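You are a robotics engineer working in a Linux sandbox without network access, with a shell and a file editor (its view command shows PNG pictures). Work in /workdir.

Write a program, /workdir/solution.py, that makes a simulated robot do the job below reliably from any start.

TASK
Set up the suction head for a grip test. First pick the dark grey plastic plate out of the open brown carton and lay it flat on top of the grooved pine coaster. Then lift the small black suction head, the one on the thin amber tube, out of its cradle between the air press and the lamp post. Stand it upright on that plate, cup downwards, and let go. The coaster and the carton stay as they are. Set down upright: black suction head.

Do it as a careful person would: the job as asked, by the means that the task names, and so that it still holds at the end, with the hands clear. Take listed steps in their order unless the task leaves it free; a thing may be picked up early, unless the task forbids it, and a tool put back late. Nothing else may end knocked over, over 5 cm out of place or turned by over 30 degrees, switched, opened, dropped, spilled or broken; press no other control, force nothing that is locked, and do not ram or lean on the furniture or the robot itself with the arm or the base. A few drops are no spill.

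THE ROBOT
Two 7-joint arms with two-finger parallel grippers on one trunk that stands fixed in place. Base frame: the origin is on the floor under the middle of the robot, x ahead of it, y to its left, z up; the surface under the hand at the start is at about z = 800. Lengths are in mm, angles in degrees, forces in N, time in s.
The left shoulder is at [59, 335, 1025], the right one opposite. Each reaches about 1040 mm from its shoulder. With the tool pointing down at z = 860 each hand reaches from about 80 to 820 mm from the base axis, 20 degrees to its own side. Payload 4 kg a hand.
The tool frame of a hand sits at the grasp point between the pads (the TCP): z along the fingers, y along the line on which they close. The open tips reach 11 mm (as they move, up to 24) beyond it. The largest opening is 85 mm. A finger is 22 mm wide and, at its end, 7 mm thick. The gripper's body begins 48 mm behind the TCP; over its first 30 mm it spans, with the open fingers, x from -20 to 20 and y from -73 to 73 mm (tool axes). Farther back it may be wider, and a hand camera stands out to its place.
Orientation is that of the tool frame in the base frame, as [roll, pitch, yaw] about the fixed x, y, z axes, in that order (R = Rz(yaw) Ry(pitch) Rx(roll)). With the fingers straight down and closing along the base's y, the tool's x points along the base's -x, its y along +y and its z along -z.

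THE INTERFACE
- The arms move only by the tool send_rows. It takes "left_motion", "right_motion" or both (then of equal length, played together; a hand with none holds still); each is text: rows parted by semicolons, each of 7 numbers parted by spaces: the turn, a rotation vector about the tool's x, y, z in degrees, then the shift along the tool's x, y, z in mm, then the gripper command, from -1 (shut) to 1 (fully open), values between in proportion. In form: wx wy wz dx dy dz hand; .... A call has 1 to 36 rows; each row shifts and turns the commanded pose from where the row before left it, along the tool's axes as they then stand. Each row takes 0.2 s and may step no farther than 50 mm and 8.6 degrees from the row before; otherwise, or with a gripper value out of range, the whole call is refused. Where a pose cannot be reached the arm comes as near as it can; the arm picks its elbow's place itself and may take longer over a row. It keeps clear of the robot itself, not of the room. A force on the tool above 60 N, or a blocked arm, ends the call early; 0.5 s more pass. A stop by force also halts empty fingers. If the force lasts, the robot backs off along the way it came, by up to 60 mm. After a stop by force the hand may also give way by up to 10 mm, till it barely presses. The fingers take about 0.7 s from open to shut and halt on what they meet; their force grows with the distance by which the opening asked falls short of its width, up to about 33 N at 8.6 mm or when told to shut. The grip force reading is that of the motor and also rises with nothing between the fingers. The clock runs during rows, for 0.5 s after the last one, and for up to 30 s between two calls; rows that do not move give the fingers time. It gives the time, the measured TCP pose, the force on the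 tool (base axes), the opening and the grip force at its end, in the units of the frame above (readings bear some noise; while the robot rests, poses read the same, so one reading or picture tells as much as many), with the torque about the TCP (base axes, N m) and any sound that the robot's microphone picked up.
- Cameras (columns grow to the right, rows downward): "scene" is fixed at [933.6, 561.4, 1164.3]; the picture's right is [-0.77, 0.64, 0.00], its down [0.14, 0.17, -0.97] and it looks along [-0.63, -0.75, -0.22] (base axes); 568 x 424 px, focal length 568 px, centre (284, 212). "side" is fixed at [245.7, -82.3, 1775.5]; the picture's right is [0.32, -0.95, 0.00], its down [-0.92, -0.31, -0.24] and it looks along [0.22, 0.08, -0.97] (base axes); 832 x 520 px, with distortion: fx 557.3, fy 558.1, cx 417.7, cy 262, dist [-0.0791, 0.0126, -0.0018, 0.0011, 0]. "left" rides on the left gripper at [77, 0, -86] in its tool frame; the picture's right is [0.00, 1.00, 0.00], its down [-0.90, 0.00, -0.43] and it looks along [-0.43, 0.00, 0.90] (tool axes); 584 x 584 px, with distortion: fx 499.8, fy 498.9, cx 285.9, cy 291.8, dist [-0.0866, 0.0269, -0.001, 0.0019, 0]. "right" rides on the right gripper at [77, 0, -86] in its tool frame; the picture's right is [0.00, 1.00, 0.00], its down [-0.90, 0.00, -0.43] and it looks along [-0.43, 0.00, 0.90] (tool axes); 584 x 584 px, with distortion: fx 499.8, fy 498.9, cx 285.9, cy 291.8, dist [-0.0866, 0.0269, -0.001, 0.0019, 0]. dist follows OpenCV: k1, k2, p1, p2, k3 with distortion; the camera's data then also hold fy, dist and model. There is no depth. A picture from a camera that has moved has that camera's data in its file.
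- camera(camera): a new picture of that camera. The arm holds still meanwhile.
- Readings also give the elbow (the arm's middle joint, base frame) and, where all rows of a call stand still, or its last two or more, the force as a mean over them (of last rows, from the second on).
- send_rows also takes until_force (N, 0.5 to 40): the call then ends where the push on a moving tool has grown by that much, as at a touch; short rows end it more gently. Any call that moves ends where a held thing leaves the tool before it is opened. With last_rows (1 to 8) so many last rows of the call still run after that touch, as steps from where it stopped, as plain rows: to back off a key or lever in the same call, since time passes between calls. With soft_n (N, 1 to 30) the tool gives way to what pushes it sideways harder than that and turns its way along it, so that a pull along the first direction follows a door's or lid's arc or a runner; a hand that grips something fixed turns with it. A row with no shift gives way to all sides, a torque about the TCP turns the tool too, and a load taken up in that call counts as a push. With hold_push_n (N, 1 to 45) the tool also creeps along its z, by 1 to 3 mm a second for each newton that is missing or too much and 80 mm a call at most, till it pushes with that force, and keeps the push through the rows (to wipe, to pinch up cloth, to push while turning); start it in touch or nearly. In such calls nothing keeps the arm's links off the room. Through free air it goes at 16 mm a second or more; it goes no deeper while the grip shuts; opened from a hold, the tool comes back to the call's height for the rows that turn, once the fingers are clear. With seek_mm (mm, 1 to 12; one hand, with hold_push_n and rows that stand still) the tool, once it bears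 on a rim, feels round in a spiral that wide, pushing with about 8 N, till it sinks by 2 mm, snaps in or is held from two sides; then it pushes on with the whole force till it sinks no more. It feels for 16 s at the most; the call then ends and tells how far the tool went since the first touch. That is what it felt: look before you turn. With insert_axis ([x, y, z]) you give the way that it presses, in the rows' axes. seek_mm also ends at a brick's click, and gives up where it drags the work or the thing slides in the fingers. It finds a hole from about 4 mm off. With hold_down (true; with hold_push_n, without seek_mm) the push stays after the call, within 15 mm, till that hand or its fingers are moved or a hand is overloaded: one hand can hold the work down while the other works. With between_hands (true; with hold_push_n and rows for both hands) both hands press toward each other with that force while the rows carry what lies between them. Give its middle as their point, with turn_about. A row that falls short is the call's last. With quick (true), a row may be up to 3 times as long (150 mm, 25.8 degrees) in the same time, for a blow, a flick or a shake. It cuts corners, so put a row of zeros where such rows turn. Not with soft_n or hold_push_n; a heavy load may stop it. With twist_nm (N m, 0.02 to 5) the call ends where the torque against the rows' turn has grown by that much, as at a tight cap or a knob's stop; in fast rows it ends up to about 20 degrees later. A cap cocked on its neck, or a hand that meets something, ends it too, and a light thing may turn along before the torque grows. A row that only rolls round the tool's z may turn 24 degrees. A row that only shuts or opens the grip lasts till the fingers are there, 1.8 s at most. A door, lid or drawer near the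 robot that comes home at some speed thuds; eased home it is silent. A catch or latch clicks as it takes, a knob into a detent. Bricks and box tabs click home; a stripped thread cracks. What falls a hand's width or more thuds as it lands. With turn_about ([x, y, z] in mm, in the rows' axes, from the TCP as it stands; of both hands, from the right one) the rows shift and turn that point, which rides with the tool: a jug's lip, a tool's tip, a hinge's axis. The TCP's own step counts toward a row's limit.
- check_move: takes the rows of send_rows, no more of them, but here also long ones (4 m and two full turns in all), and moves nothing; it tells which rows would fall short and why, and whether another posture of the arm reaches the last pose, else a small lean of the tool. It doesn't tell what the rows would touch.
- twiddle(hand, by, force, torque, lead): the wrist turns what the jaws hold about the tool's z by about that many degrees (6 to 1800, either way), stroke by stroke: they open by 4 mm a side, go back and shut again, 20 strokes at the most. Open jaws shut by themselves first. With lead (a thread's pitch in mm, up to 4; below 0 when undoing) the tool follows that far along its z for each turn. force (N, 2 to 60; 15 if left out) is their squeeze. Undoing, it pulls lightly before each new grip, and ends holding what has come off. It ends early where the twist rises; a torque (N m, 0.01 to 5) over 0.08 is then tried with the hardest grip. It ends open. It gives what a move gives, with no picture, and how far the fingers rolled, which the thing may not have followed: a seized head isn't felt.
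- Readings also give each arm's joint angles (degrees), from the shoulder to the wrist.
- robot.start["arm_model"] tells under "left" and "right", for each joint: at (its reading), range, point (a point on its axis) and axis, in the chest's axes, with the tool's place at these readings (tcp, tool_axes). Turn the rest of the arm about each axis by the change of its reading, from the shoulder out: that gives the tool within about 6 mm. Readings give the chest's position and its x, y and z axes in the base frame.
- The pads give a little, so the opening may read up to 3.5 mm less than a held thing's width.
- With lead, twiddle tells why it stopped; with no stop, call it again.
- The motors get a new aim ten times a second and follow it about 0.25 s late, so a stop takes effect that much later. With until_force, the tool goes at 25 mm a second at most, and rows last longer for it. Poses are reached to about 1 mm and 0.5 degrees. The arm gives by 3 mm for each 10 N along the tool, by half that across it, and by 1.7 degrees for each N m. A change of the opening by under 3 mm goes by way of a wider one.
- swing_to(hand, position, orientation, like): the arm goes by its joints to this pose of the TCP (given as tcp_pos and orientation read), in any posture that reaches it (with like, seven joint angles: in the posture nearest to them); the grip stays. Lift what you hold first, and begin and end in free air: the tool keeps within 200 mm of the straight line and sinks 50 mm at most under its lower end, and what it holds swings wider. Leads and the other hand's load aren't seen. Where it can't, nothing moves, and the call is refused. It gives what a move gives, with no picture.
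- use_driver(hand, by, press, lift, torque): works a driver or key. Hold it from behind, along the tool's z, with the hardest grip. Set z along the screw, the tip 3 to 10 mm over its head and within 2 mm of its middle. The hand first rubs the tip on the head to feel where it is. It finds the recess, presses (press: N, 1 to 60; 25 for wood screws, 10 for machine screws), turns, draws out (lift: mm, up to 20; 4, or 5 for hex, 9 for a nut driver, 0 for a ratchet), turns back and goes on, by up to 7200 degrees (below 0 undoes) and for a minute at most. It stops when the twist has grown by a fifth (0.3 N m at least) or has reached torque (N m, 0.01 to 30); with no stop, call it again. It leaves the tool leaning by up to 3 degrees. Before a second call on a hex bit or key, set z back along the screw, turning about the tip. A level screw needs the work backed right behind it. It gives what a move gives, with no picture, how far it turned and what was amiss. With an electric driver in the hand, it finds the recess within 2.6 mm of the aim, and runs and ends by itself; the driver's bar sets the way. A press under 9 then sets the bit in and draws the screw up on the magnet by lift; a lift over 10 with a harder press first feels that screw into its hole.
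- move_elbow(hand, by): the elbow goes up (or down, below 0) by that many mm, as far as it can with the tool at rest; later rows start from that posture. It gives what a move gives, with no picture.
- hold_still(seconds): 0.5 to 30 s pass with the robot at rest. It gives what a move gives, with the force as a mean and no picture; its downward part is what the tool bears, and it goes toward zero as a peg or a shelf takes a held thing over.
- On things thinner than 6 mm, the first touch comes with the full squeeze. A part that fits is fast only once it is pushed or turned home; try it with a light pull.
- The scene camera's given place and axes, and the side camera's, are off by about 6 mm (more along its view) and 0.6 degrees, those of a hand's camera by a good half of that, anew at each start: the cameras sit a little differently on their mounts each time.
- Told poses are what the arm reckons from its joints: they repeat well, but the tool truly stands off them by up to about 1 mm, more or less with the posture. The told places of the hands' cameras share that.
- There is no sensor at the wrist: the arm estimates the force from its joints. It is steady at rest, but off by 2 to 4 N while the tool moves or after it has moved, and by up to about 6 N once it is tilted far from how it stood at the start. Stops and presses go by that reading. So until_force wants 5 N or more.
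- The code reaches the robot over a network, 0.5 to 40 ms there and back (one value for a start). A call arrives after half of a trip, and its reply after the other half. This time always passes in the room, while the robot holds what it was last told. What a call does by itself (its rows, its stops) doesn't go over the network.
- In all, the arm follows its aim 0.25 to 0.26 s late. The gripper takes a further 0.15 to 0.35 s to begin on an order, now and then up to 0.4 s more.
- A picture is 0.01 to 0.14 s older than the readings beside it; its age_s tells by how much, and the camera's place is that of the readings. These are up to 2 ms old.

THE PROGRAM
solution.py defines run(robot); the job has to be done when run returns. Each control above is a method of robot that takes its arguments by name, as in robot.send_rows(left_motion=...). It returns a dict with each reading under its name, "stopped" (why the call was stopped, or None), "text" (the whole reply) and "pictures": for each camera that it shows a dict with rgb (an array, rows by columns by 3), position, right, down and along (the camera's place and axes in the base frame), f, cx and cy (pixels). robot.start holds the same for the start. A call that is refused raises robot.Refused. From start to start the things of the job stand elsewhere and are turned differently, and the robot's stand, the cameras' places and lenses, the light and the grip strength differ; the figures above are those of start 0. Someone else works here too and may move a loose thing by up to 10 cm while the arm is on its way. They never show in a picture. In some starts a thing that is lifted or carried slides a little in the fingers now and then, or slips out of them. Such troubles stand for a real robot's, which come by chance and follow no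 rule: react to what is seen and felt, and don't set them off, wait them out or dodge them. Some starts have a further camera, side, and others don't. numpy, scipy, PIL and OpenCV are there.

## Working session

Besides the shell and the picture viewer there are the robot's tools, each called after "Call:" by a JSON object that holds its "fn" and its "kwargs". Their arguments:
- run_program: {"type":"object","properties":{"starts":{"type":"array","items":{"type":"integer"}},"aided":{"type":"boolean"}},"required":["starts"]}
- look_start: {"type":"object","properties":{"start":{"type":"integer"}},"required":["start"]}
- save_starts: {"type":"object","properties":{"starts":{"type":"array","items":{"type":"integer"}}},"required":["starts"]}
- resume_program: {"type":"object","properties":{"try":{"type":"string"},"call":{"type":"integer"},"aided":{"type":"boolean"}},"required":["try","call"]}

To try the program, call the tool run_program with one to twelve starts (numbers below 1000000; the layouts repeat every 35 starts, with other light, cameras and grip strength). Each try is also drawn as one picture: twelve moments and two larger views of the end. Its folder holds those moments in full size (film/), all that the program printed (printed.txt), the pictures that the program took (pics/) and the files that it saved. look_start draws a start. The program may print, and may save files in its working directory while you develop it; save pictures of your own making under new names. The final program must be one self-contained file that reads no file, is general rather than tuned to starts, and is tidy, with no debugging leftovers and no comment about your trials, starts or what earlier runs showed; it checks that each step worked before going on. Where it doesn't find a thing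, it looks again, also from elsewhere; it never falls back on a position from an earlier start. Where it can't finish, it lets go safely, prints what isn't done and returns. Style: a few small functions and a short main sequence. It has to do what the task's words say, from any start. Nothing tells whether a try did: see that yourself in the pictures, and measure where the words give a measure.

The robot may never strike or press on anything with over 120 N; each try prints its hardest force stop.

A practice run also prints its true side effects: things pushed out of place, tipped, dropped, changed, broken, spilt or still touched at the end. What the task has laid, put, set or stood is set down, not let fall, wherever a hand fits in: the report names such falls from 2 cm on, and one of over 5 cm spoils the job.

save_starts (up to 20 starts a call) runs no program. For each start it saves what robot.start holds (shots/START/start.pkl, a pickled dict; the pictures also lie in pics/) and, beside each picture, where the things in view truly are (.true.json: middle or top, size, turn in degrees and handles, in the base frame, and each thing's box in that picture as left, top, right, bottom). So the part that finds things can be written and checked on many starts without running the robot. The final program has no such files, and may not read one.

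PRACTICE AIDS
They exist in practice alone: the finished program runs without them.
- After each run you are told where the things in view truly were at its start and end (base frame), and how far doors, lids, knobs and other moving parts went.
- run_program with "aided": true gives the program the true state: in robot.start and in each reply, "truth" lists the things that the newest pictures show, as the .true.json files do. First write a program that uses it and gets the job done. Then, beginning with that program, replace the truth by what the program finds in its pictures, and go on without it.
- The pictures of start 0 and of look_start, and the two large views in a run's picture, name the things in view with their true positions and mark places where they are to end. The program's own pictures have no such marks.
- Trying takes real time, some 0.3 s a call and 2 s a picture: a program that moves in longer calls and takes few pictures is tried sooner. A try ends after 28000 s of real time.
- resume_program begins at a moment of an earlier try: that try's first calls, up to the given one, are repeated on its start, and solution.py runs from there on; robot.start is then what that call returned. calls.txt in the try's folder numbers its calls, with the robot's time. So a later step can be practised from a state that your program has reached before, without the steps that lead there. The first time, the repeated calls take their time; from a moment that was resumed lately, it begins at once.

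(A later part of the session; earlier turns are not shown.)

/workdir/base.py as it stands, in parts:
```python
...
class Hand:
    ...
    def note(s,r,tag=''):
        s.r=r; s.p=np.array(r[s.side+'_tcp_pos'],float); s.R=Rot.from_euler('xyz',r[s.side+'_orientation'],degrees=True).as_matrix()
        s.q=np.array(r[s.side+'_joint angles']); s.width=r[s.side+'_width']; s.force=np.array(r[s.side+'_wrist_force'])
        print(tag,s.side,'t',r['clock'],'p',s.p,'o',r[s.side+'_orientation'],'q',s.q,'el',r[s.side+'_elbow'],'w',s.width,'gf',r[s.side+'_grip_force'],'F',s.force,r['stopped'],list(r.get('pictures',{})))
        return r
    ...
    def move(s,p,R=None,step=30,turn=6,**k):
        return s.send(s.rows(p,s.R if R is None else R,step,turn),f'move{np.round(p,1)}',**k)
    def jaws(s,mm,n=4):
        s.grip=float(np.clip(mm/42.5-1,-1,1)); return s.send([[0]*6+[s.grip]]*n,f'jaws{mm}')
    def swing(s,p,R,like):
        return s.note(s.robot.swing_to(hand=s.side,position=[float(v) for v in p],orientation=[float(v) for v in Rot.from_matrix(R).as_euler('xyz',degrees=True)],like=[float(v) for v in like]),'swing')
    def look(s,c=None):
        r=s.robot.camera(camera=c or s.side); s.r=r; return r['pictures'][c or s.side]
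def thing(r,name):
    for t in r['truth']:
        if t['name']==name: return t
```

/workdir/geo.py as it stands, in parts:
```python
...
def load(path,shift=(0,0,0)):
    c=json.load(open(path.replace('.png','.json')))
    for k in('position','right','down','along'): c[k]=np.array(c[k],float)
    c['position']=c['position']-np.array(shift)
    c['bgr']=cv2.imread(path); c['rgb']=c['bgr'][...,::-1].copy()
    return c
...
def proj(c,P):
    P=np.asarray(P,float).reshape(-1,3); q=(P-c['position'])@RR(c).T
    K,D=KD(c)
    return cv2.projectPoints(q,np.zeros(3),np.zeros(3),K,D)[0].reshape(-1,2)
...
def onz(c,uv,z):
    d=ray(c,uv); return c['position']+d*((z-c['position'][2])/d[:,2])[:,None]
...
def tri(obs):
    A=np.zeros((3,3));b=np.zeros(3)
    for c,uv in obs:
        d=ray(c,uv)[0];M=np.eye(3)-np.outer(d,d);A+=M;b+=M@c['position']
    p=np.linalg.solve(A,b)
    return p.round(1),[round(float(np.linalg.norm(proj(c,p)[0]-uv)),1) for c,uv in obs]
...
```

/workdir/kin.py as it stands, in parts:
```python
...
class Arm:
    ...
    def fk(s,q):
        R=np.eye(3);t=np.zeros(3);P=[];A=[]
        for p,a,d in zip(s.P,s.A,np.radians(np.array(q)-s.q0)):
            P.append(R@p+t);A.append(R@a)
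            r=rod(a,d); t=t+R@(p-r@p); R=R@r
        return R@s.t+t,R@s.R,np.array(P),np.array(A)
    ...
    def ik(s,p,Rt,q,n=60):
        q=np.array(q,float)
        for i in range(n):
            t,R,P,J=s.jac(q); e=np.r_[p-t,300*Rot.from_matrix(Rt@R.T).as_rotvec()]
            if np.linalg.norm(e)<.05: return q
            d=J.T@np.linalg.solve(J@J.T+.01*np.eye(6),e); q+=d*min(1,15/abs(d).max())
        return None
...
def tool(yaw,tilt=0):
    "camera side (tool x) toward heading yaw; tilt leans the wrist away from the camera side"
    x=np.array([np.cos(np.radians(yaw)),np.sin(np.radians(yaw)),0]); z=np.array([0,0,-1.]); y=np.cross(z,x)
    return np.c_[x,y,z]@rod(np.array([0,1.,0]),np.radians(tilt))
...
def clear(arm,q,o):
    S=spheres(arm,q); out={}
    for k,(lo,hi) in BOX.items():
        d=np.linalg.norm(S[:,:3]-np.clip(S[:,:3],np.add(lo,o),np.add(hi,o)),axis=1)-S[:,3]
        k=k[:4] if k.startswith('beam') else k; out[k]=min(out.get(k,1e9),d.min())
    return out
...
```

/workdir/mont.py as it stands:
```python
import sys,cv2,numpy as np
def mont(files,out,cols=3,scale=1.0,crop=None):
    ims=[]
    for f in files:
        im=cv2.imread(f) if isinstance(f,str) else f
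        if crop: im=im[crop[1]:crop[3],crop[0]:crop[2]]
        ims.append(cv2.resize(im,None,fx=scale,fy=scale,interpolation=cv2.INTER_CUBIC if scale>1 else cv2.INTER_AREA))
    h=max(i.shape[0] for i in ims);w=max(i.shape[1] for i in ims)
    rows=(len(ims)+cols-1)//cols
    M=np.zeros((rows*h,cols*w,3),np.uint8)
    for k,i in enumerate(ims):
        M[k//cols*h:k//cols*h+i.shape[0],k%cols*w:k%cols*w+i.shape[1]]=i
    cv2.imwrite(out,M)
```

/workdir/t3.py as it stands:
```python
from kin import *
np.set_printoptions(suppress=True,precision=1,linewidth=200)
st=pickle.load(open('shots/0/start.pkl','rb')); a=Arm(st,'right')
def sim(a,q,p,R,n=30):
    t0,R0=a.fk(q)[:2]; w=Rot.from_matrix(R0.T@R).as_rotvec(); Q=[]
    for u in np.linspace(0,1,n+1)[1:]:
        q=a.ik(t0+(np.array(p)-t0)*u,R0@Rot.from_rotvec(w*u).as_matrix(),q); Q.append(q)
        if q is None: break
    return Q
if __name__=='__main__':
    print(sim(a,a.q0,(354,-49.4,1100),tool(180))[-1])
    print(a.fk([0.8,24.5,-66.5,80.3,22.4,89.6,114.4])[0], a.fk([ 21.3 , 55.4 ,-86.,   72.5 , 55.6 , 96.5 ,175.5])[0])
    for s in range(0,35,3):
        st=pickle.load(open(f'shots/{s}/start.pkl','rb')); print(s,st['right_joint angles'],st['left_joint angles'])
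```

```bash
cd /workdir; cat > t4.py <<'E'
from kin import *
from t3 import sim
np.set_printoptions(suppress=True,precision=0,linewidth=200)
st=pickle.load(open('shots/0/start.pkl','rb')); a=Arm(st,'right')
def rep(Q,o,tag):
    if Q[-1] is None: print(tag,'unreachable'); return
    C=[clear(a,q,o) for q in Q]; print(tag,Q[-1],a.fk(Q[-1])[2][3],{k:int(min(c[k] for c in C)) for k in C[0]})
for o in [(0,0,0),(50,50,0)]:
  for like in ([70,32,28,75,-14,77,45],[80,45,70,75,-40,85,60]):
    o=np.array(o)
    q=a.ik(np.array([380,60,1050.]),tool(90,10),like); print(o,q)
    for p,R in [((354,95,828),tool(90,10)),((354,95,1030),tool(90,10)),((450,-80,1030),tool(45,10)),((600,-120,1030),tool(0,10)),((669,-115,960),tool(0,10)),((669,-115,892),tool(0,10)),((669,-115,960),tool(0,10)),((653,-215,990),tool(-90,14)),((653,-231,908),tool(-90,14)),((653,-231,960),tool(-90,14)),((669,-115,960),tool(-40,14))]:
        Q=sim(a,q,p+o,R); rep(Q,o,p)
        if Q[-1] is None: break
        q=Q[-1]
E
python3 t4.py
```

```text
[0 0 0] [ 64.  23.  27.  80. -18.  74.  55.]
(354, 95, 828) [ 64.  38.  19.  99. -29.  40.  62.] [ 180.  -98. 1355.] {'post': 222, 'lamp': 204, 'press': 182, 'beam': 154}
(354, 95, 1030) [ 69.  24.  26.  81. -19.  70.  50.] [ 130. -168. 1407.] {'post': 256, 'lamp': 232, 'press': 213, 'beam': 172}
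(450, -80, 1030) [ 62.  17.  41.  93. -17.  65.  28.] [ 128. -219. 1425.] {'post': 93, 'lamp': 97, 'press': 123, 'beam': 117}
(600, -120, 1030) [ 49.  37.  50.  69. -27.  76.  -3.] [ 234. -142. 1359.] {'post': 75, 'lamp': 93, 'press': 50, 'beam': 91}
(669, -115, 960) [ 41.  48.  47.  60. -33.  74.  -2.] [ 303. -129. 1303.] {'post': 82, 'lamp': 100, 'press': 31, 'beam': 38}
(669, -115, 892) [ 42.  51.  45.  67. -35.  65.   1.] [ 313. -116. 1284.] {'post': 89, 'lamp': 104, 'press': 31, 'beam': 15}
(669, -115, 960) [ 41.  48.  47.  60. -33.  74.  -2.] [ 303. -129. 1303.] {'post': 89, 'lamp': 104, 'press': 31, 'beam': 15}
(653, -215, 990) [ 39.  56.  68.  48. -37.  96. -83.] [ 342. -116. 1252.] {'post': 81, 'lamp': 100, 'press': 33, 'beam': 40}
(653, -231, 908) [ 41.  60.  67.  60. -39.  85. -79.] [ 345.  -96. 1228.] {'post': 77, 'lamp': 101, 'press': 101, 'beam': 82}
(653, -231, 960) [ 39.  57.  68.  54. -37.  91. -80.] [ 342. -110. 1247.] {'post': 74, 'lamp': 96, 'press': 116, 'beam': 83}
(669, -115, 960) [ 47.  54.  59.  56. -34.  79. -43.] [ 298.  -84. 1270.] {'post': 76, 'lamp': 98, 'press': 32, 'beam': 50}
[0 0 0] [ 86.  32.  69.  81. -40.  83.  72.]
(354, 95, 828) [ 85.  48.  56. 100. -59.  57.  85.] [  94.  -14. 1301.] {'post': 221, 'lamp': 226, 'press': 182, 'beam': 154}
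(354, 95, 1030) [ 90.  35.  68.  82. -41.  81.  68.] [  68.  -86. 1368.] {'post': 262, 'lamp': 263, 'press': 213, 'beam': 172}
(450, -80, 1030) [ 83.  33.  84.  94. -40.  77.  50.] [ 101. -101. 1376.] {'post': 96, 'lamp': 97, 'press': 123, 'beam': 117}
(600, -120, 1030) [ 58.  49.  83.  69. -52.  88.  12.] [ 240.  -61. 1294.] {'post': 75, 'lamp': 93, 'press': 50, 'beam': 91}
(669, -115, 960) [ 49.  58.  77.  61. -58.  85.  10.] [ 306.  -65. 1241.] {'post': 81, 'lamp': 109, 'press': 31, 'beam': 38}
(669, -115, 892) [ 50.  62.  75.  68. -61.  78.  13.] [ 309.  -48. 1214.] {'post': 111, 'lamp': 133, 'press': 31, 'beam': 15}
(669, -115, 960) [ 49.  58.  77.  61. -58.  85.  10.] [ 306.  -65. 1241.] {'post': 110, 'lamp': 133, 'press': 31, 'beam': 15}
(653, -215, 990) [ 41.  65.  92.  48. -57. 105. -76.] [ 356.  -88. 1200.] {'post': 84, 'lamp': 116, 'press': 33, 'beam': 40}
(653, -231, 908) [ 44.  70.  90.  60. -60.  95. -70.] [ 356.  -64. 1160.] {'post': 77, 'lamp': 116, 'press': 101, 'beam': 82}
(653, -231, 960) [ 42.  66.  91.  54. -58. 101. -72.] [ 357.  -80. 1187.] {'post': 77, 'lamp': 111, 'press': 116, 'beam': 83}
(669, -115, 960) [ 52.  64.  86.  56. -58.  89. -33.] [ 303.  -38. 1205.] {'post': 78, 'lamp': 114, 'press': 32, 'beam': 50}
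[50 50  0] [ 64.  23.  27.  80. -18.  74.  55.]
(354, 95, 828) [ 62.  45.  20.  84. -29.  49.  60.] [ 205.  -66. 1319.] {'post': 201, 'lamp': 193, 'press': 215, 'beam': 159}
(354, 95, 1030) [ 64.  34.  25.  65. -22.  77.  51.] [ 172. -118. 1370.] {'post': 258, 'lamp': 237, 'press': 213, 'beam': 172}
(450, -80, 1030) [ 58.  27.  39.  80. -22.  70.  28.] [ 171. -169. 1397.] {'post': 93, 'lamp': 97, 'press': 123, 'beam': 117}
(600, -120, 1030) [ 44.  46.  48.  50. -31.  85.  -9.] [ 287. -124. 1313.] {'post': 75, 'lamp': 85, 'press': 50, 'beam': 91}
(669, -115, 960) [ 35.  58.  45.  36. -36.  85. -11.] [ 358. -128. 1243.] {'post': 64, 'lamp': 71, 'press': 31, 'beam': 38}
(669, -115, 892) [ 38.  60.  45.  45. -37.  75.  -8.] [ 356. -111. 1229.] {'post': 64, 'lamp': 71, 'press': 31, 'beam': 15}
(669, -115, 960) [ 35.  58.  45.  36. -36.  85. -11.] [ 358. -128. 1243.] {'post': 64, 'lamp': 71, 'press': 31, 'beam': 15}
(653, -215, 990) unreachable
[50 50  0] [ 86.  32.  69.  81. -40.  83.  72.]
(354, 95, 828) [ 80.  55.  56.  85. -58.  64.  79.] [ 130.    9. 1264.] {'post': 201, 'lamp': 192, 'press': 215, 'beam': 159}
(354, 95, 1030) [ 80.  43.  63.  66. -46.  87.  65.] [ 122.  -47. 1330.] {'post': 262, 'lamp': 263, 'press': 213, 'beam': 172}
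(450, -80, 1030) [ 74.  40.  77.  81. -46.  82.  46.] [ 148.  -70. 1344.] {'post': 95, 'lamp': 97, 'press': 123, 'beam': 117}
(600, -120, 1030) [ 50.  55.  78.  50. -55.  94.   1.] [ 290.  -70. 1263.] {'post': 75, 'lamp': 93, 'press': 50, 'beam': 91}
(669, -115, 960) [ 40.  64.  74.  36. -61.  92.  -5.] [ 358.  -93. 1205.] {'post': 82, 'lamp': 94, 'press': 31, 'beam': 38}
(669, -115, 892) [ 43.  68.  73.  46. -62.  84.  -0.] [ 351.  -69. 1180.] {'post': 82, 'lamp': 95, 'press': 31, 'beam': 15}
(669, -115, 960) [ 40.  64.  74.  36. -61.  92.  -5.] [ 358.  -93. 1205.] {'post': 82, 'lamp': 94, 'press': 31, 'beam': 15}
(653, -215, 990) unreachable
```

```bash
cd /workdir; cat > e1.py <<'E'
def run(robot):
    L=Hand(robot,'left'); R=Hand(robot,'right')
    L.move([380,400,1150],tool(150))
    R.move([340,-100,1100])
    R.swing([380,60,1050],tool(90,10),[82,30,60,80,-35,80,68]); R.look()
    R.move([354,95,930],tool(90,10)); R.look()
    R.move([354,95,1030],tool(90,10))
    R.move([450,-80,1030],tool(45,10))
    R.move([600,-120,1030],tool(0,10)); R.look()
    R.move([669,-115,960],tool(0,10)); R.look(); R.look('scene'); R.look('side')
    R.move([640,-200,975],tool(0,10)); R.look()
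    R.move([653,-200,975],tool(-45,14)); R.look()
    R.move([653,-200,975],tool(-90,14)); R.look()
    R.jaws(36)
    R.move([653,-231,960],tool(-90,14)); R.look()
    R.move([653,-231,940],tool(-90,14)); R.look(); R.look('scene')
    R.move([690,-231,970],tool(-90,14)); R.look()
E
cat base.py e1.py > solution.py
```

```text
(no output)
```

Call:
{"fn": "run_program", "kwargs": {"starts": [0]}}

```text
start 0: the program ran to its end; ended at 30 s after 28 calls; force stops 0; side effects: none; picture: runs/004_start0/film.png
truly, at the start (base frame, mm): grey plastic plate middle [354.0, 95.0, 811.0], turned -90.0 degrees; grooved pine coaster middle [669.0, -115.0, 864.0], turned -90.0 degrees; black suction head middle [653.0, -245.0, 885.0], turned -90.0 degrees; pine blank middle [572.0, 297.0, 834.0], turned -88.0 degrees; pine blank middle [571.0, 297.0, 822.0], turned -88.0 degrees; pine blank middle [572.0, 297.0, 810.0], turned -90.0 degrees; press platen middle [651.0, 7.0, 946.0], slid to -0.0 (shut 0.0, open 70.0); blue parts box middle [570.0, 355.0, 822.0], turned -90.0 degrees; pine blank middle [569.0, 412.0, 834.0], turned -89.0 degrees; coaster carton middle [354.0, 95.0, 822.0], turned -90.0 degrees; clamp pad middle [527.0, -84.0, 830.0], slid to -0.0 (shut 0.0, open 30.0); pine blank middle [571.0, 414.0, 822.0], turned -91.0 degrees; blue glue dauber middle [690.0, 295.0, 826.0], turned -80.0 degrees; pine blank middle [570.0, 412.0, 810.0], turned -88.0 degrees; short grey plastic strip middle [534.0, -368.0, 808.0], turned -90.0 degrees; transfer pusher middle [681.0, -219.0, 873.0], slid to -0.0 (shut 0.0, open 122.0)
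truly, at the end (base frame, mm): grey plastic plate middle [354.0, 95.0, 811.0], turned -90.0 degrees; grooved pine coaster middle [669.0, -115.0, 864.0], turned -90.0 degrees; black suction head middle [653.0, -245.0, 885.0], turned -90.0 degrees; transfer pusher middle [681.0, -219.0, 873.0], slid to -0.0 (shut 0.0, open 122.0); cork scrap middle [627.0, -339.0, 879.0], turned -90.0 degrees; cork scrap middle [607.0, -338.0, 879.0], turned -90.0 degrees; amber vacuum tube middle [826.0, -275.0, 827.0]; press platen middle [651.0, 7.0, 946.0], slid to -0.0 (shut 0.0, open 70.0); pine blank middle [862.0, -365.0, 855.0], turned -90.0 degrees; pine blank middle [862.0, -364.0, 843.0], turned -90.0 degrees; clamp pad middle [527.0, -84.0, 830.0], slid to -0.0 (shut 0.0, open 30.0); short grey plastic strip middle [534.0, -368.0, 808.0], turned -90.0 degrees; long grey plastic bar middle [534.0, -431.0, 809.0], turned -90.0 degrees; feeder pusher middle [976.0, -364.0, 841.0], slid to -0.0 (shut 0.0, open 106.0); clear acrylic offcut middle [444.0, -354.0, 755.0], turned -108.0 degrees; pine blank middle [569.0, 412.0, 834.0], turned -89.0 degrees
truly, parts that move: press platen slides from 0 (shut) to 70 (open) mm: -0 at the start, -0 to -0 on the way, -0 at the end; clamp pad slides from 0 (shut) to 30 (open) mm: -0 at the start, -0 to -0 on the way, -0 at the end; transfer pusher slides from 0 (shut) to 122 (open) mm: -0 at the start, -0 to -0 on the way, -0 at the end; fittings drawer slides from 0 (shut) to 340 (open) mm: 0 at the start, 0 to 0 on the way, 0 at the end; packing drawer slides from 0 (shut) to 340 (open) mm: 0 at the start, 0 to 0 on the way, 0 at the end; feeder pusher slides from 0 (shut) to 106 (open) mm: -0 at the start, -0 to -0 on the way,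 -0 at the end
[]
swing right t 11.1 p [ 380.1   59.6 1050. ] o [180.0, -10.2, 90.0] q [ 79.9  27.4  54.4  81.  -31.5  78.5  65.6] el [103.0, -136.9, 1396.0] w 85.2 gf 0.0 F [ 1.8  0.7 -0.9] None []
move[354  95 930] right t 12.6 p [354.1  95.3 929.6] o [180.0, -9.7, 90.0] q [ 83.   35.5  50.7  92.6 -39.3  62.3  69. ] el [97.9, -84.9, 1365.0] w 85.2 gf 0.1 F [ 2.4 -0.7  1.2] None []
move[ 354   95 1030] right t 14.1 p [ 353.7   94.2 1030.6] o [179.9, -9.8, 90.0] q [ 84.7  29.7  54.6  81.6 -32.9  76.1  61.8] el [88.0, -118.0, 1388.1] w 85.2 gf 0.1 F [ 1.9  0.1 -0.1] None []
move[ 450  -80 1030] right t 16.2 p [ 450.   -80.  1028.2] o [-179.5, -10.2, 45.1] q [ 77.8  25.2  69.6  94.3 -31.5  70.2  42.6] el [107.9, -152.0, 1402.9] w 85.2 gf 0.0 F [ 1.3  0.7 -0.6] None []
move[ 600 -120 1030] right t 18.3 p [ 599.9 -119.8 1029.7] o [179.7, -9.8, 0.0] q [ 56.3  44.8  72.9  68.9 -43.3  83.8   7. ] el [234.8, -85.1, 1319.0] w 85.2 gf 0.1 F [ 0.7  0.2 -1.4] None []
move[ 669 -115  960] right t 19.6 p [ 669.4 -115.5  960.7] o [179.9, -10.1, 0.0] q [ 47.   54.4  67.7  60.5 -49.9  81.    6.7] el [301.9, -83.0, 1265.0] w 85.2 gf 0.1 F [ 0.5 -0.8 -0.5] None []
move[ 640 -200  975] right t 21.0 p [ 640.4 -199.8  976.3] o [-179.9, -10.3, 0.0] q [ 46.4  47.9  69.9  73.6 -47.6  77.1  18.6] el [285.1, -107.8, 1301.9] w 85.2 gf 0.0 F [3.5 0.2 0.7] None []
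move[ 653 -200  975] right t 23.1 p [ 652.9 -200.2  973.9] o [180.0, -13.7, -45.1] q [ 49.5  56.5  80.1  66.5 -48.8  83.2 -29.5] el [298.0, -68.1, 1252.0] w 85.2 gf 0.1 F [1.1 0.  0.7] None []
move[ 653 -200  975] right t 25.3 p [ 652.9 -199.8  975.3] o [-179.9, -14.3, -90.2] q [ 42.3  63.9  85.9  48.6 -52.9 101.6 -78.7] el [349.1, -82.1, 1205.0] w 85.2 gf 0.1 F [ 1.6  0.2 -0.3] None []
jaws36 right t 27.2 p [ 652.8 -199.8  975.2] o [-179.9, -14.3, -90.2] q [ 42.3  63.9  85.9  48.7 -52.9 101.6 -78.7] el [349.0, -81.9, 1204.0] w 36.9 gf 0.1 F [ 1.5 -0.1 -0.5] None []
move[ 653 -231  960] right t 28.1 p [ 652.9 -230.1  959. ] o [179.7, -13.9, -89.5] q [ 41.5  64.   85.   53.9 -52.2  98.  -73.6] el [353.0, -85.9, 1203.9] w 36.9 gf 0.1 F [0.1 0.8 1. ] None []
move[ 653 -231  940] right t 28.8 p [ 652.8 -231.3  940.9] o [-179.7, -13.9, -90.3] q [ 42.6  65.   84.6  56.9 -52.6  95.1 -73.4] el [350.1, -79.2, 1196.8] w 36.9 gf 0.0 F [1.2 0.6 0.5] None []
move[ 690 -231  970] right t 29.8 p [ 690.4 -230.7  969.7] o [-179.8, -14.0, -90.3] q [ 33.7  65.   82.   38.8 -53.7 102.5 -80.7] el [385.1, -126.0, 1197.0] w 36.9 gf 0.1 F [-0.2  1.6  0.2] None []
```

```bash
cd /workdir; ls runs/004_start0/pics | grep png | tr '\n' ' '; python3 -c "
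from mont import *
import glob
F=sorted(glob.glob('runs/004_start0/pics/*right.png'))[1:]
mont([(255*(cv2.imread(f)/255.)**.75).astype('uint8') for f in F[:9]],'v/a.png',3)
"
```

```text
000_left.png 000_right.png 000_scene.png 000_side.png 005_right.png 007_right.png 012_right.png 014_right.png 015_scene.png 016_side.png 018_right.png 020_right.png 023_right.png 026_right.png 028_right.png 029_scene.png 031_right.png 
```

View /workdir/v/a.png

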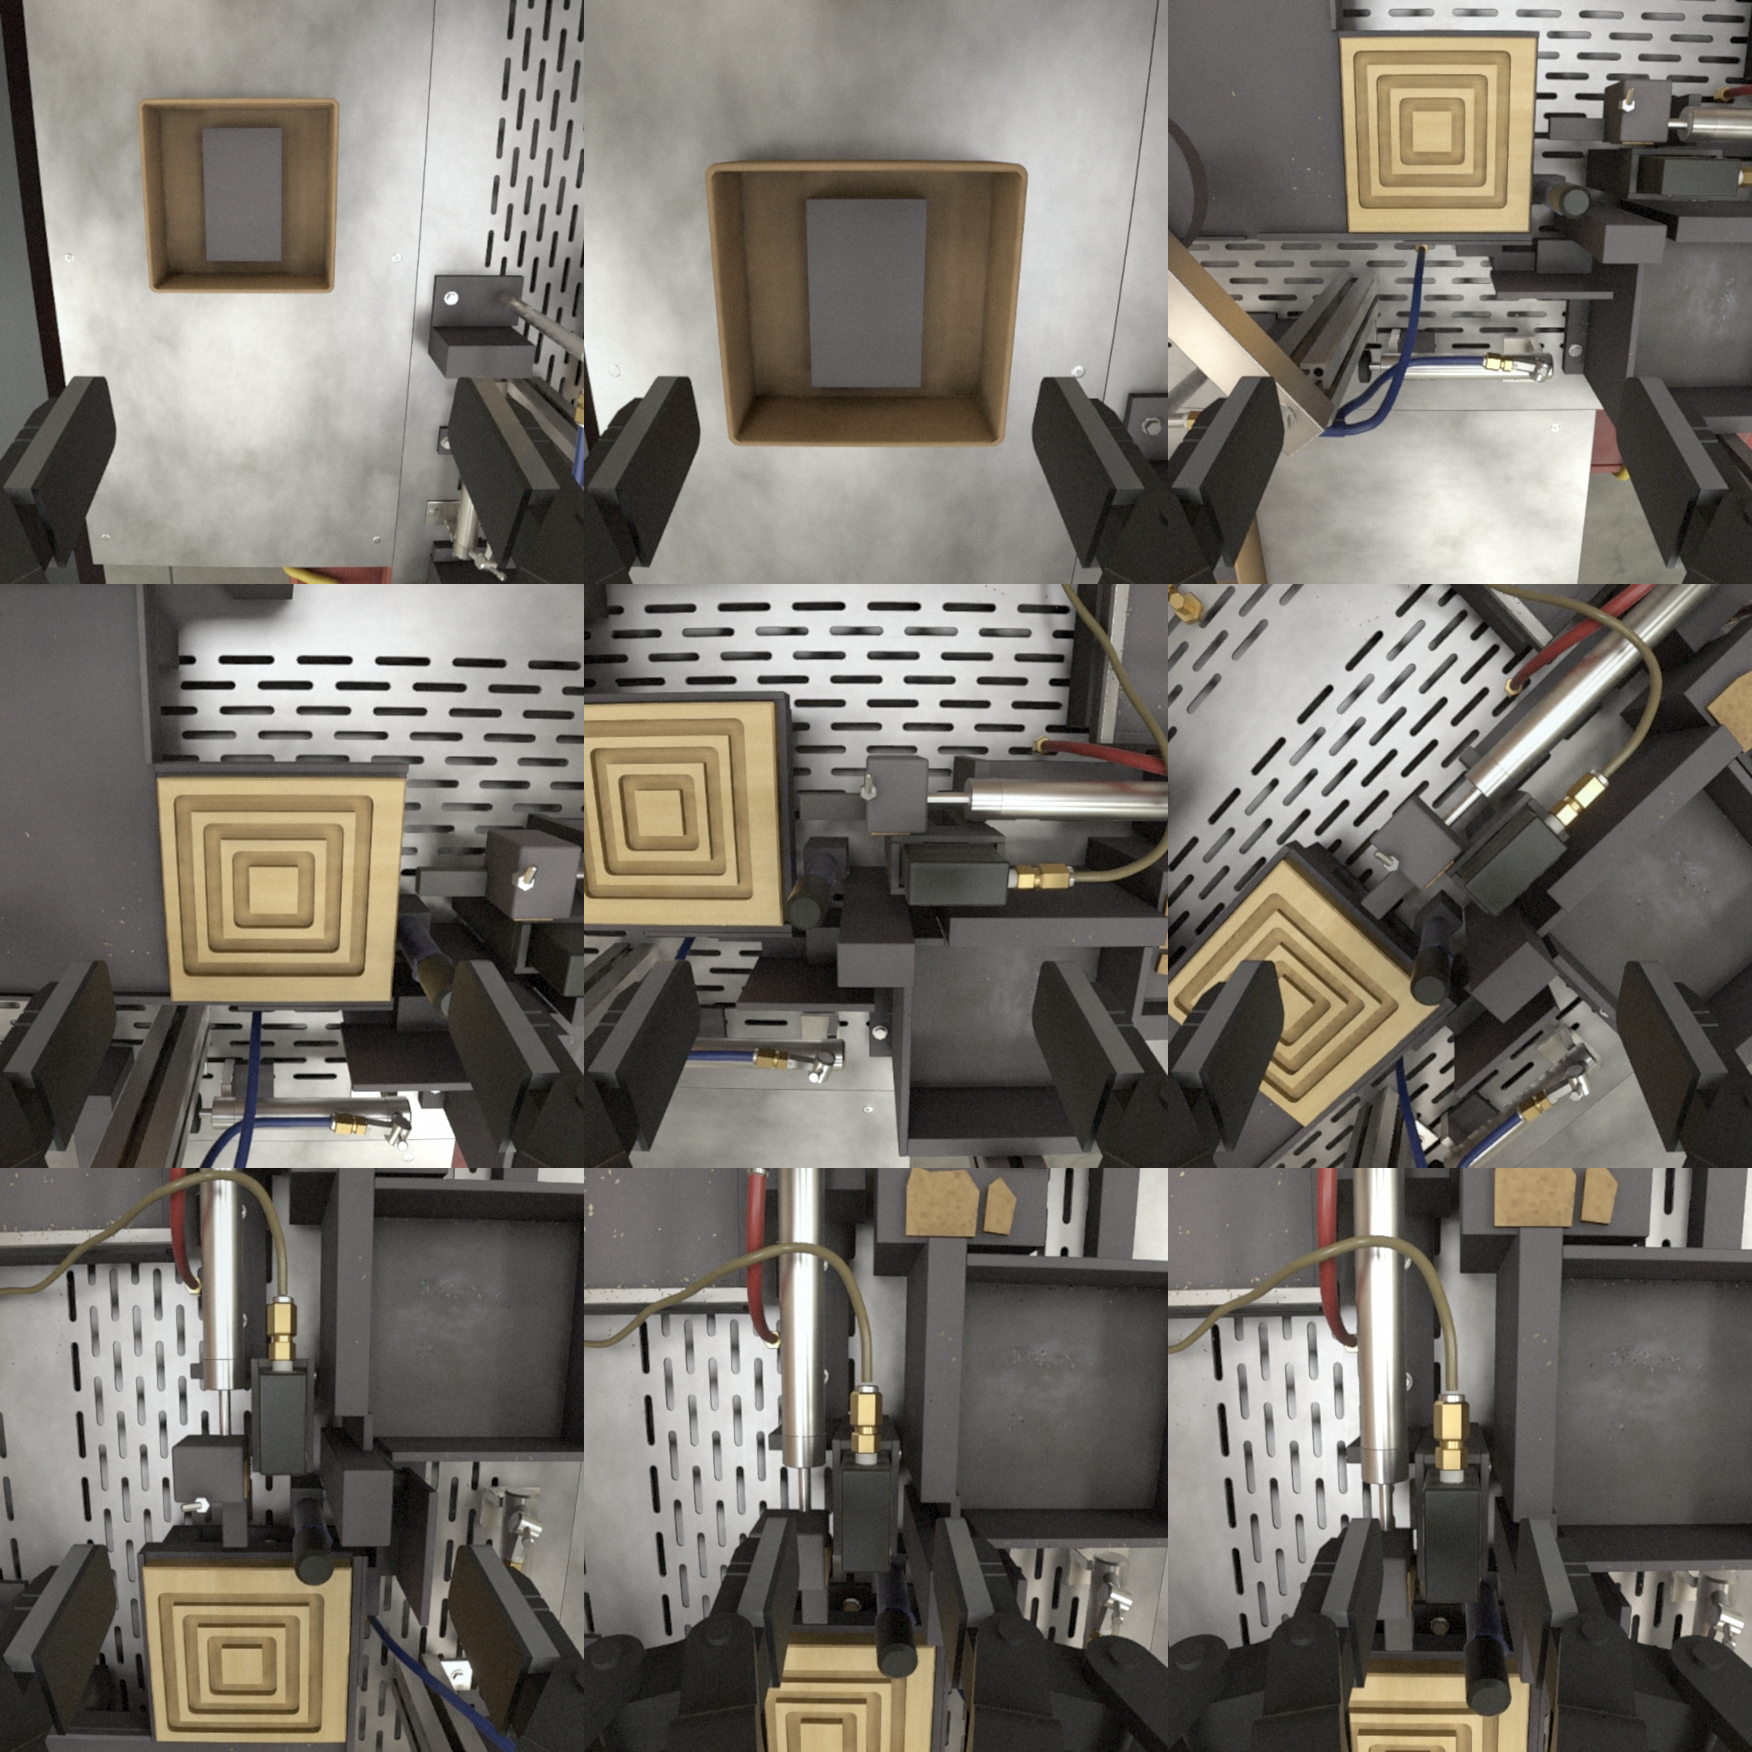

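```bash
cd /workdir; python3 - <<'E'
from geo import *
np.set_printoptions(suppress=True,precision=1)
C={k:load(f'runs/004_start0/pics/{k:03d}_right.png') for k in (5,7,12,14,18,20,23,26,28,31)}
O={12:(1168,0),14:(0,584),18:(584,584),20:(1168,584),23:(0,1168),26:(584,1168),28:(1168,1168),5:(0,0),7:(584,0)}
def T(n,**k): print(n,tri([(C[int(a[1:])],np.array(v)-O[int(a[1:])]) for a,v in k.items()]))
T('peg top',p12=(1574,201),p18=(806,910),p20=(1429,987),p23=(315,1566),p26=(897,1657),p28=(1488,1693))
T('pillar +x+y',p12=(1604,226),p18=(838,944),p20=(1474,992),p23=(343,1545))
T('pillar +x-y',p12=(1665,226),p18=(913,944),p20=(1523,946),p23=(343,1470))
T('pillar -x-y',p12=(1663,262),p18=(912,986),p20=(1551,977),p23=(392,1470))
T('head +x+y',p18=(909,862),p20=(1470,884),p23=(259,1473),p28=(1426,1597))
T('head +x-y',p18=(1008,862),p20=(1537,820),p23=(259,1373),p28=(1423,1489))
T('head -x-y',p18=(1006,905),p20=(1566,849),p23=(307,1373),p28=(1479,1489))
T('head -x+y',p18=(909,905),p20=(1497,913),p23=(307,1473),p28=(1478,1597))
T('screw top',p12=(1629,93),p18=(871,777),p20=(1376,848),p23=(185,1508))
T('pusher +x-y',p12=(1670,81),p18=(927,758),p23=(173,1440))
T('pusher -x-y',p12=(1667,142),p18=(927,835),p23=(243,1440))
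T('wall +x+y',p18=(950,919),p23=(336,1415),p28=(1513,1522))
T('wall -x+y',p18=(950,946),p23=(371,1415),p28=(1558,1522))
T('coaster',p12=(1340,37),p14=(158,777),)
T('coaster',p12=(1536,37),p14=(405,778),p18=(776,702),p23=(144,1566))
T('coaster',p12=(1532,233),p14=(392,1001),p18=(783,925),p23=(352,1566))
T('fit end',p18=(1074,875),p20=(1603,778),p23=(282,1296),p28=(1452,1393))
print(onz(C[7],np.array([(807,199),(927,199),(921,387),(812,387)])-O[7],819))
print(onz(C[5],np.array([(202,128),(281,128),(282,261),(207,261)]),819))
from mont import *
ims=[]
for k in (18,20,23,28,31):
    c=C[k]; u=proj(c,(653,-235,900))[0].astype(int); o=np.clip(u-(130,130),0,584-260)
    im=cv2.resize((255*(c['bgr'][o[1]:o[1]+260,o[0]:o[0]+260]/255.)**.6).astype('uint8'),None,fx=2,fy=2,interpolation=cv2.INTER_CUBIC)
    ims.append(im)
ims.append(cv2.imread('runs/004_start0/pics/015_scene.png'))
mont(ims,'v/a.png',3)
E
```

```text
peg top (array([ 641.6, -175.1,  899.7]), [3.4, 5.0, 2.1, 1.7, 4.1, 3.9])
pillar +x+y (array([ 630.9, -187.3,  908.7]), [2.7, 3.1, 1.1, 5.0])
pillar +x-y (array([ 631.7, -214. ,  910.7]), [3.1, 3.0, 3.9, 6.6])
pillar -x-y (array([ 615.7, -213.9,  911.9]), [3.1, 3.0, 6.6, 5.8])
head +x+y (array([ 661.4, -214. ,  907.7]), [5.6, 3.3, 3.7, 4.0])
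head +x-y (array([ 661.3, -247.6,  908.6]), [3.9, 4.0, 3.6, 5.0])
head -x-y (array([ 645.8, -247.7,  908.1]), [4.0, 2.8, 2.1, 3.7])
head -x+y (array([ 645.7, -213.7,  906.7]), [4.9, 1.6, 0.7, 4.0])
screw top (array([ 690. , -198.4,  896.9]), [6.1, 5.9, 6.9, 4.5])
pusher +x-y (array([ 695.7, -221.1,  884.7]), [2.4, 3.7, 5.9])
pusher -x-y (array([ 667.6, -221.3,  887.7]), [2.1, 4.8, 6.4])
wall +x+y (array([ 633.7, -231.7,  889.4]), [4.2, 1.6, 3.3])
wall -x+y (array([ 620.1, -231.8,  888.1]), [0.4, 1.3, 1.2])
coaster (array([716.7, -65.4, 867.3]), [1.6, 2.0])
coaster (array([ 716.7, -160.8,  866.8]), [2.0, 2.0, 2.4, 3.4])
coaster (array([ 621.7, -161. ,  868.4]), [2.6, 1.2, 1.0, 4.4])
fit end (array([ 653.8, -274.2,  900.7]), [1.3, 2.5, 1.9, 2.2])
[[328.  137.8 819. ]
 [377.9 137.7 819. ]
 [377.7  51.8 819. ]
 [327.2  51.7 819. ]]
[[326.9 138.5 819. ]
 [377.2 138.1 819. ]
 [377.6  51.9 819. ]
 [326.8  52.  819. ]]
```

View /workdir/v/a.png

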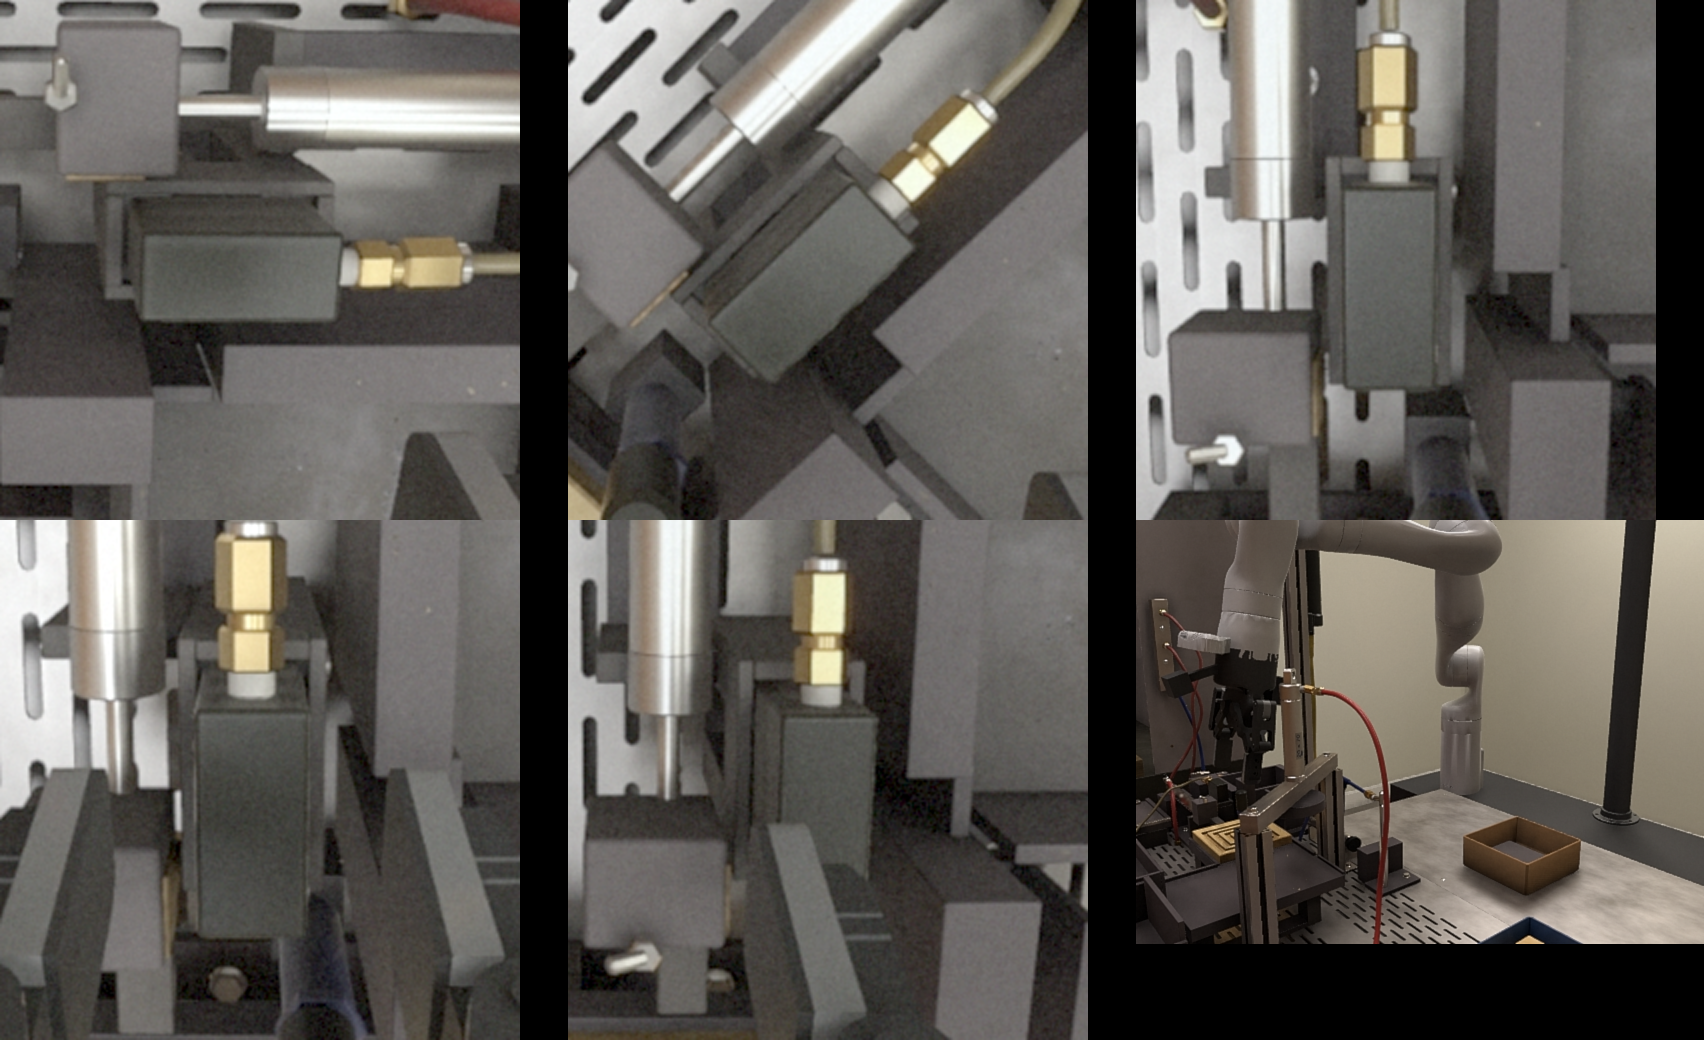

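```bash
cd /workdir; cat > e2.py <<'E'
UP=np.array([0,0,1.])
def run(robot):
    L=Hand(robot,'left'); R=Hand(robot,'right')
    co=np.array(thing(robot.start,'grooved pine coaster')['centre']); o=co-[669,-115,864]
    L.move([380,400,1150],tool(150))
    R.move([340,-100+o[1],1100])
    R.swing([380,60+o[1],1050],tool(90,10),[82,30,60,80,-35,80,68]); R.look()
    pl=np.array(thing(R.r,'grey plastic plate')['centre'])
    T=tool(90,10); R.grip=68/42.5-1
    R.move([pl[0],pl[1],900],T); R.look()
    pl=np.array(thing(R.r,'grey plastic plate')['centre'])
    g=np.array([pl[0],pl[1],807.5])-20.6*T[:,2]
    R.move(g+50*UP,T); R.move(g,T,step=8,until_force=10); R.look()
    R.jaws(0); R.look()
    R.move(g+50*UP,T,step=10); R.look()
    R.move([g[0],g[1],1000],T)
    R.move([450,-80,1020]+o,tool(45,10))
    T=tool(0,10)
    R.move([600,-120,1020]+o,T); R.look()
    g=np.array([co[0],co[1],873.5])-20.6*T[:,2]
    R.move(g+60*UP+[0,-10,0],T); R.look()
    R.move(g+8*UP,T,step=12)
    R.move(g-4*UP,T,step=2,until_force=6); R.look()
    R.jaws(66); R.move(g+68*UP,T); R.look()
    T=tool(-90,14); R.grip=28/42.5-1
    R.move([640,-200,970]+o,tool(0,10)); R.look()
    R.move([653,-228,960]+o,T); R.look()
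    h=np.array(thing(R.r,'black suction head')['centre'])+[0,14,0]
    g=np.array([h[0],h[1]-3,891])-24*T[:,2]
    R.move(g+25*UP,T); R.look()
    R.move(g,T,step=4,until_force=8); R.look()
    R.jaws(0); R.look()
    R.move(g+45*UP,T,step=6); R.look(); R.look('scene')
    T=tool(-35,14); d=tool(-35,0)[:,0]
    pl=np.array(thing(R.r,'grey plastic plate')['centre'])
    g=np.array([pl[0],pl[1],914])+3*d-24*T[:,2]
    R.move(g+22*UP,T,step=12,turn=5); R.look(); R.look('scene')
    R.move(g+5*UP,T,step=6)
    R.move(g-4*UP,T,step=1,until_force=5); R.look(); R.look('scene')
    R.jaws(22);R.jaws(40); R.look()
    R.move(R.p+35*UP,T,step=10); R.look()
    R.move([600,-130,1020]+o,tool(0,10)); R.look(); R.note(robot.hold_still(seconds=3)); R.look('scene')
E
cat base.py e2.py > solution.py
```

```text
(no output)
```

Call:
{"fn": "run_program", "kwargs": {"starts": [1], "aided": true}}

```text
start 1: the program ran to its end; ended at 62 s after 54 calls; force stops 0; side effects: none; picture: runs/005_start1/film.png
truly, at the start (base frame, mm): grey plastic plate middle [411.0, 145.0, 811.0], turned -90.0 degrees; grooved pine coaster middle [719.0, -65.0, 864.0], turned -90.0 degrees; black suction head middle [703.0, -195.0, 885.0], turned -90.0 degrees; clamp pad middle [577.0, -34.0, 830.0], slid to -0.0 (shut 0.0, open 30.0); cork scrap middle [657.0, -288.0, 879.0], turned -90.0 degrees; cork scrap middle [677.0, -289.0, 879.0], turned -90.0 degrees; short grey plastic strip middle [591.0, -318.0, 808.0], turned -90.0 degrees; coaster carton middle [411.0, 145.0, 822.0], turned -90.0 degrees; clear acrylic offcut middle [494.0, -304.0, 755.0], turned -108.0 degrees; transfer pusher middle [731.0, -169.0, 873.0], slid to -0.0 (shut 0.0, open 122.0);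 press platen middle [701.0, 57.0, 946.0], slid to -0.0 (shut 0.0, open 70.0); long grey plastic bar middle [591.0, -381.0, 809.0], turned -90.0 degrees; pine blank middle [622.0, 347.0, 834.0], turned -88.0 degrees; pine blank middle [621.0, 347.0, 822.0], turned -88.0 degrees; pine blank middle [622.0, 347.0, 810.0], turned -90.0 degrees
truly, at the end (base frame, mm): grey plastic plate middle [719.0, -65.0, 877.0], turned -180.0 degrees; grooved pine coaster middle [719.0, -65.0, 864.0], turned -90.0 degrees; black suction head middle [732.0, -73.0, 908.0], turned -35.0 degrees; press platen middle [701.0, 57.0, 946.0], slid to -0.0 (shut 0.0, open 70.0); transfer pusher middle [731.0, -169.0, 873.0], slid to -0.0 (shut 0.0, open 122.0); clamp pad middle [577.0, -34.0, 830.0], slid to -0.0 (shut 0.0, open 30.0); cork scrap middle [657.0, -288.0, 879.0], turned -90.0 degrees; cork scrap middle [677.0, -289.0, 879.0], turned -90.0 degrees; amber vacuum tube middle [893.0, -166.0, 828.0]; short grey plastic strip middle [591.0, -318.0, 808.0], turned -90.0 degrees; long grey plastic bar middle [591.0, -381.0, 809.0], turned -90.0 degrees; clear acrylic offcut middle [494.0, -304.0, 755.0], turned -108.0 degrees; coaster carton middle [411.0, 145.0, 822.0], turned -90.0 degrees; pine blank middle [912.0, -315.0, 855.0], turned -90.0 degrees; thin grey plastic shim middle [948.0, 125.0, 857.0], turned -90.0 degrees; pine blank middle [619.0, 462.0, 834.0], turned -89.0 degrees
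truly, parts that move: clamp pad slides from 0 (shut) to 30 (open) mm: -0 at the start, -0 to -0 on the way, -0 at the end; transfer pusher slides from 0 (shut) to 122 (open) mm: -0 at the start, -0 to -0 on the way, -0 at the end; press platen slides from 0 (shut) to 70 (open) mm: -0 at the start, -0 to -0 on the way, -0 at the end
60.] right t 38.1 p [ 702.8 -177.7  959.8] o [180.0, -14.5, -90.0] q [ 31.   67.3  77.   24.  -53.9 106.6 -92.5] el [400.1, -138.1, 1180.9] w 28.5 gf 0.1 F [ 0.   0.1 -0.2] None []
move[ 703.  -178.2  939.3] right t 38.9 p [ 702.6 -179.1  939.6] o [180.0, -13.6, -90.0] q [ 32.7  67.9  76.6  29.6 -53.6 103.2 -90.1] el [396.1, -126.0, 1177.1] w 28.5 gf 0.0 F [-0.6  0.9  0.1] None []
move[ 703.  -178.2  914.3] right t 40.9 p [ 703.8 -178.   914. ] o [-180.0, -14.2, -90.0] q [ 34.2  69.6  76.2  32.8 -53.1 100.1 -89.4] el [393.1, -115.0, 1166.0] w 28.5 gf 0.1 F [-0.5 -0.9 -0.4] None []
jaws0 right t 42.7 p [ 703.8 -177.9  914.2] o [-180.0, -14.2, -90.0] q [ 34.3  69.6  76.2  32.9 -53.  100.1 -89.4] el [393.1, -115.0, 1166.0] w 16.5 gf 29.6 F [-0.7  0.5 -0.8] None []
move[ 703.  -178.2  959.3] right t 44.9 p [ 703.  -177.7  959.5] o [-180.0, -14.1, -90.1] q [ 30.7  67.   75.   24.1 -52.4 106.2 -92.7] el [400.1, -139.7, 1184.0] w 16.5 gf 29.6 F [ 0.1  1.1 -1.1] None []
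move[716.7 -63.4 959.3] right t 47.9 p [716.8 -64.2 958.9] o [179.9, -13.8, -35.0] q [ 41.5  65.4  73.5  31.1 -53.5  93.3 -44.5] el [354.9, -83.1, 1195.1] w 16.8 gf 30.4 F [ 0.1 -0.7 -1.4] None []
move[716.7 -63.4 942.3] right t 49.1 p [716.2 -62.4 942.2] o [179.8, -14.2, -35.1] q [ 43.1  66.1  73.4  34.5 -53.   90.6 -43.6] el [348.8, -72.9, 1189.9] w 16.8 gf 29.6 F [ 0.4 -0.7 -0.2] None []
move[716.7 -63.4 933.3] right t 51.5 p [717.3 -63.4 936.9] o [-179.6, -14.2, -35.2] q [ 43.7  66.1  73.2  36.5 -53.1  89.  -42.7] el [347.0, -70.0, 1189.8] w 16.5 gf 29.7 F [-1.4 -0.3  3.6] None []
jaws22 right t 53.7 p [717.2 -63.3 937. ] o [-179.6, -14.2, -35.2] q [ 43.7  66.1  73.1  36.5 -53.1  89.1 -42.8] el [347.0, -70.0, 1189.8] w 21.6 gf 0.2 F [-0.7 -0.5 -0.3] None []
jaws40 right t 55.5 p [717.2 -63.3 937.1] o [-179.6, -14.2, -35.2] q [ 43.7  66.1  73.1  36.5 -53.1  89.1 -42.8] el [347.0, -70.0, 1189.8] w 40.8 gf 0.2 F [-0.6 -0.2 -0.3] None []
move[717.2 -63.3 972.1] right t 56.8 p [717.4 -64.2 968.7] o [179.8, -13.8, -34.6] q [ 40.4  64.7  72.2  28.8 -52.3  94.4 -45.2] el [358.0, -88.9, 1199.1] w 40.8 gf 0.1 F [ 0.5 -0.4 -0.2] None []
move[ 650.  -80. 1020.] right t 58.6 p [ 649.2  -79.9 1020.1] o [-179.8, -10.4, -0.2] q [ 49.7  51.2  69.5  54.2 -47.8  88.    0.2] el [282.1, -82.9, 1284.2] w 40.8 gf 0.1 F [ 0.9  0.  -0.3] None []
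 right t 62.2 p [ 649.4  -80.2 1019.7] o [-179.9, -10.3, -0.4] q [ 49.6  51.4  69.5  54.  -47.8  88.1   0. ] el [283.1, -83.1, 1283.0] w 40.8 gf 0.0 F [ 0.9 -0.5 -0.5] None []
```

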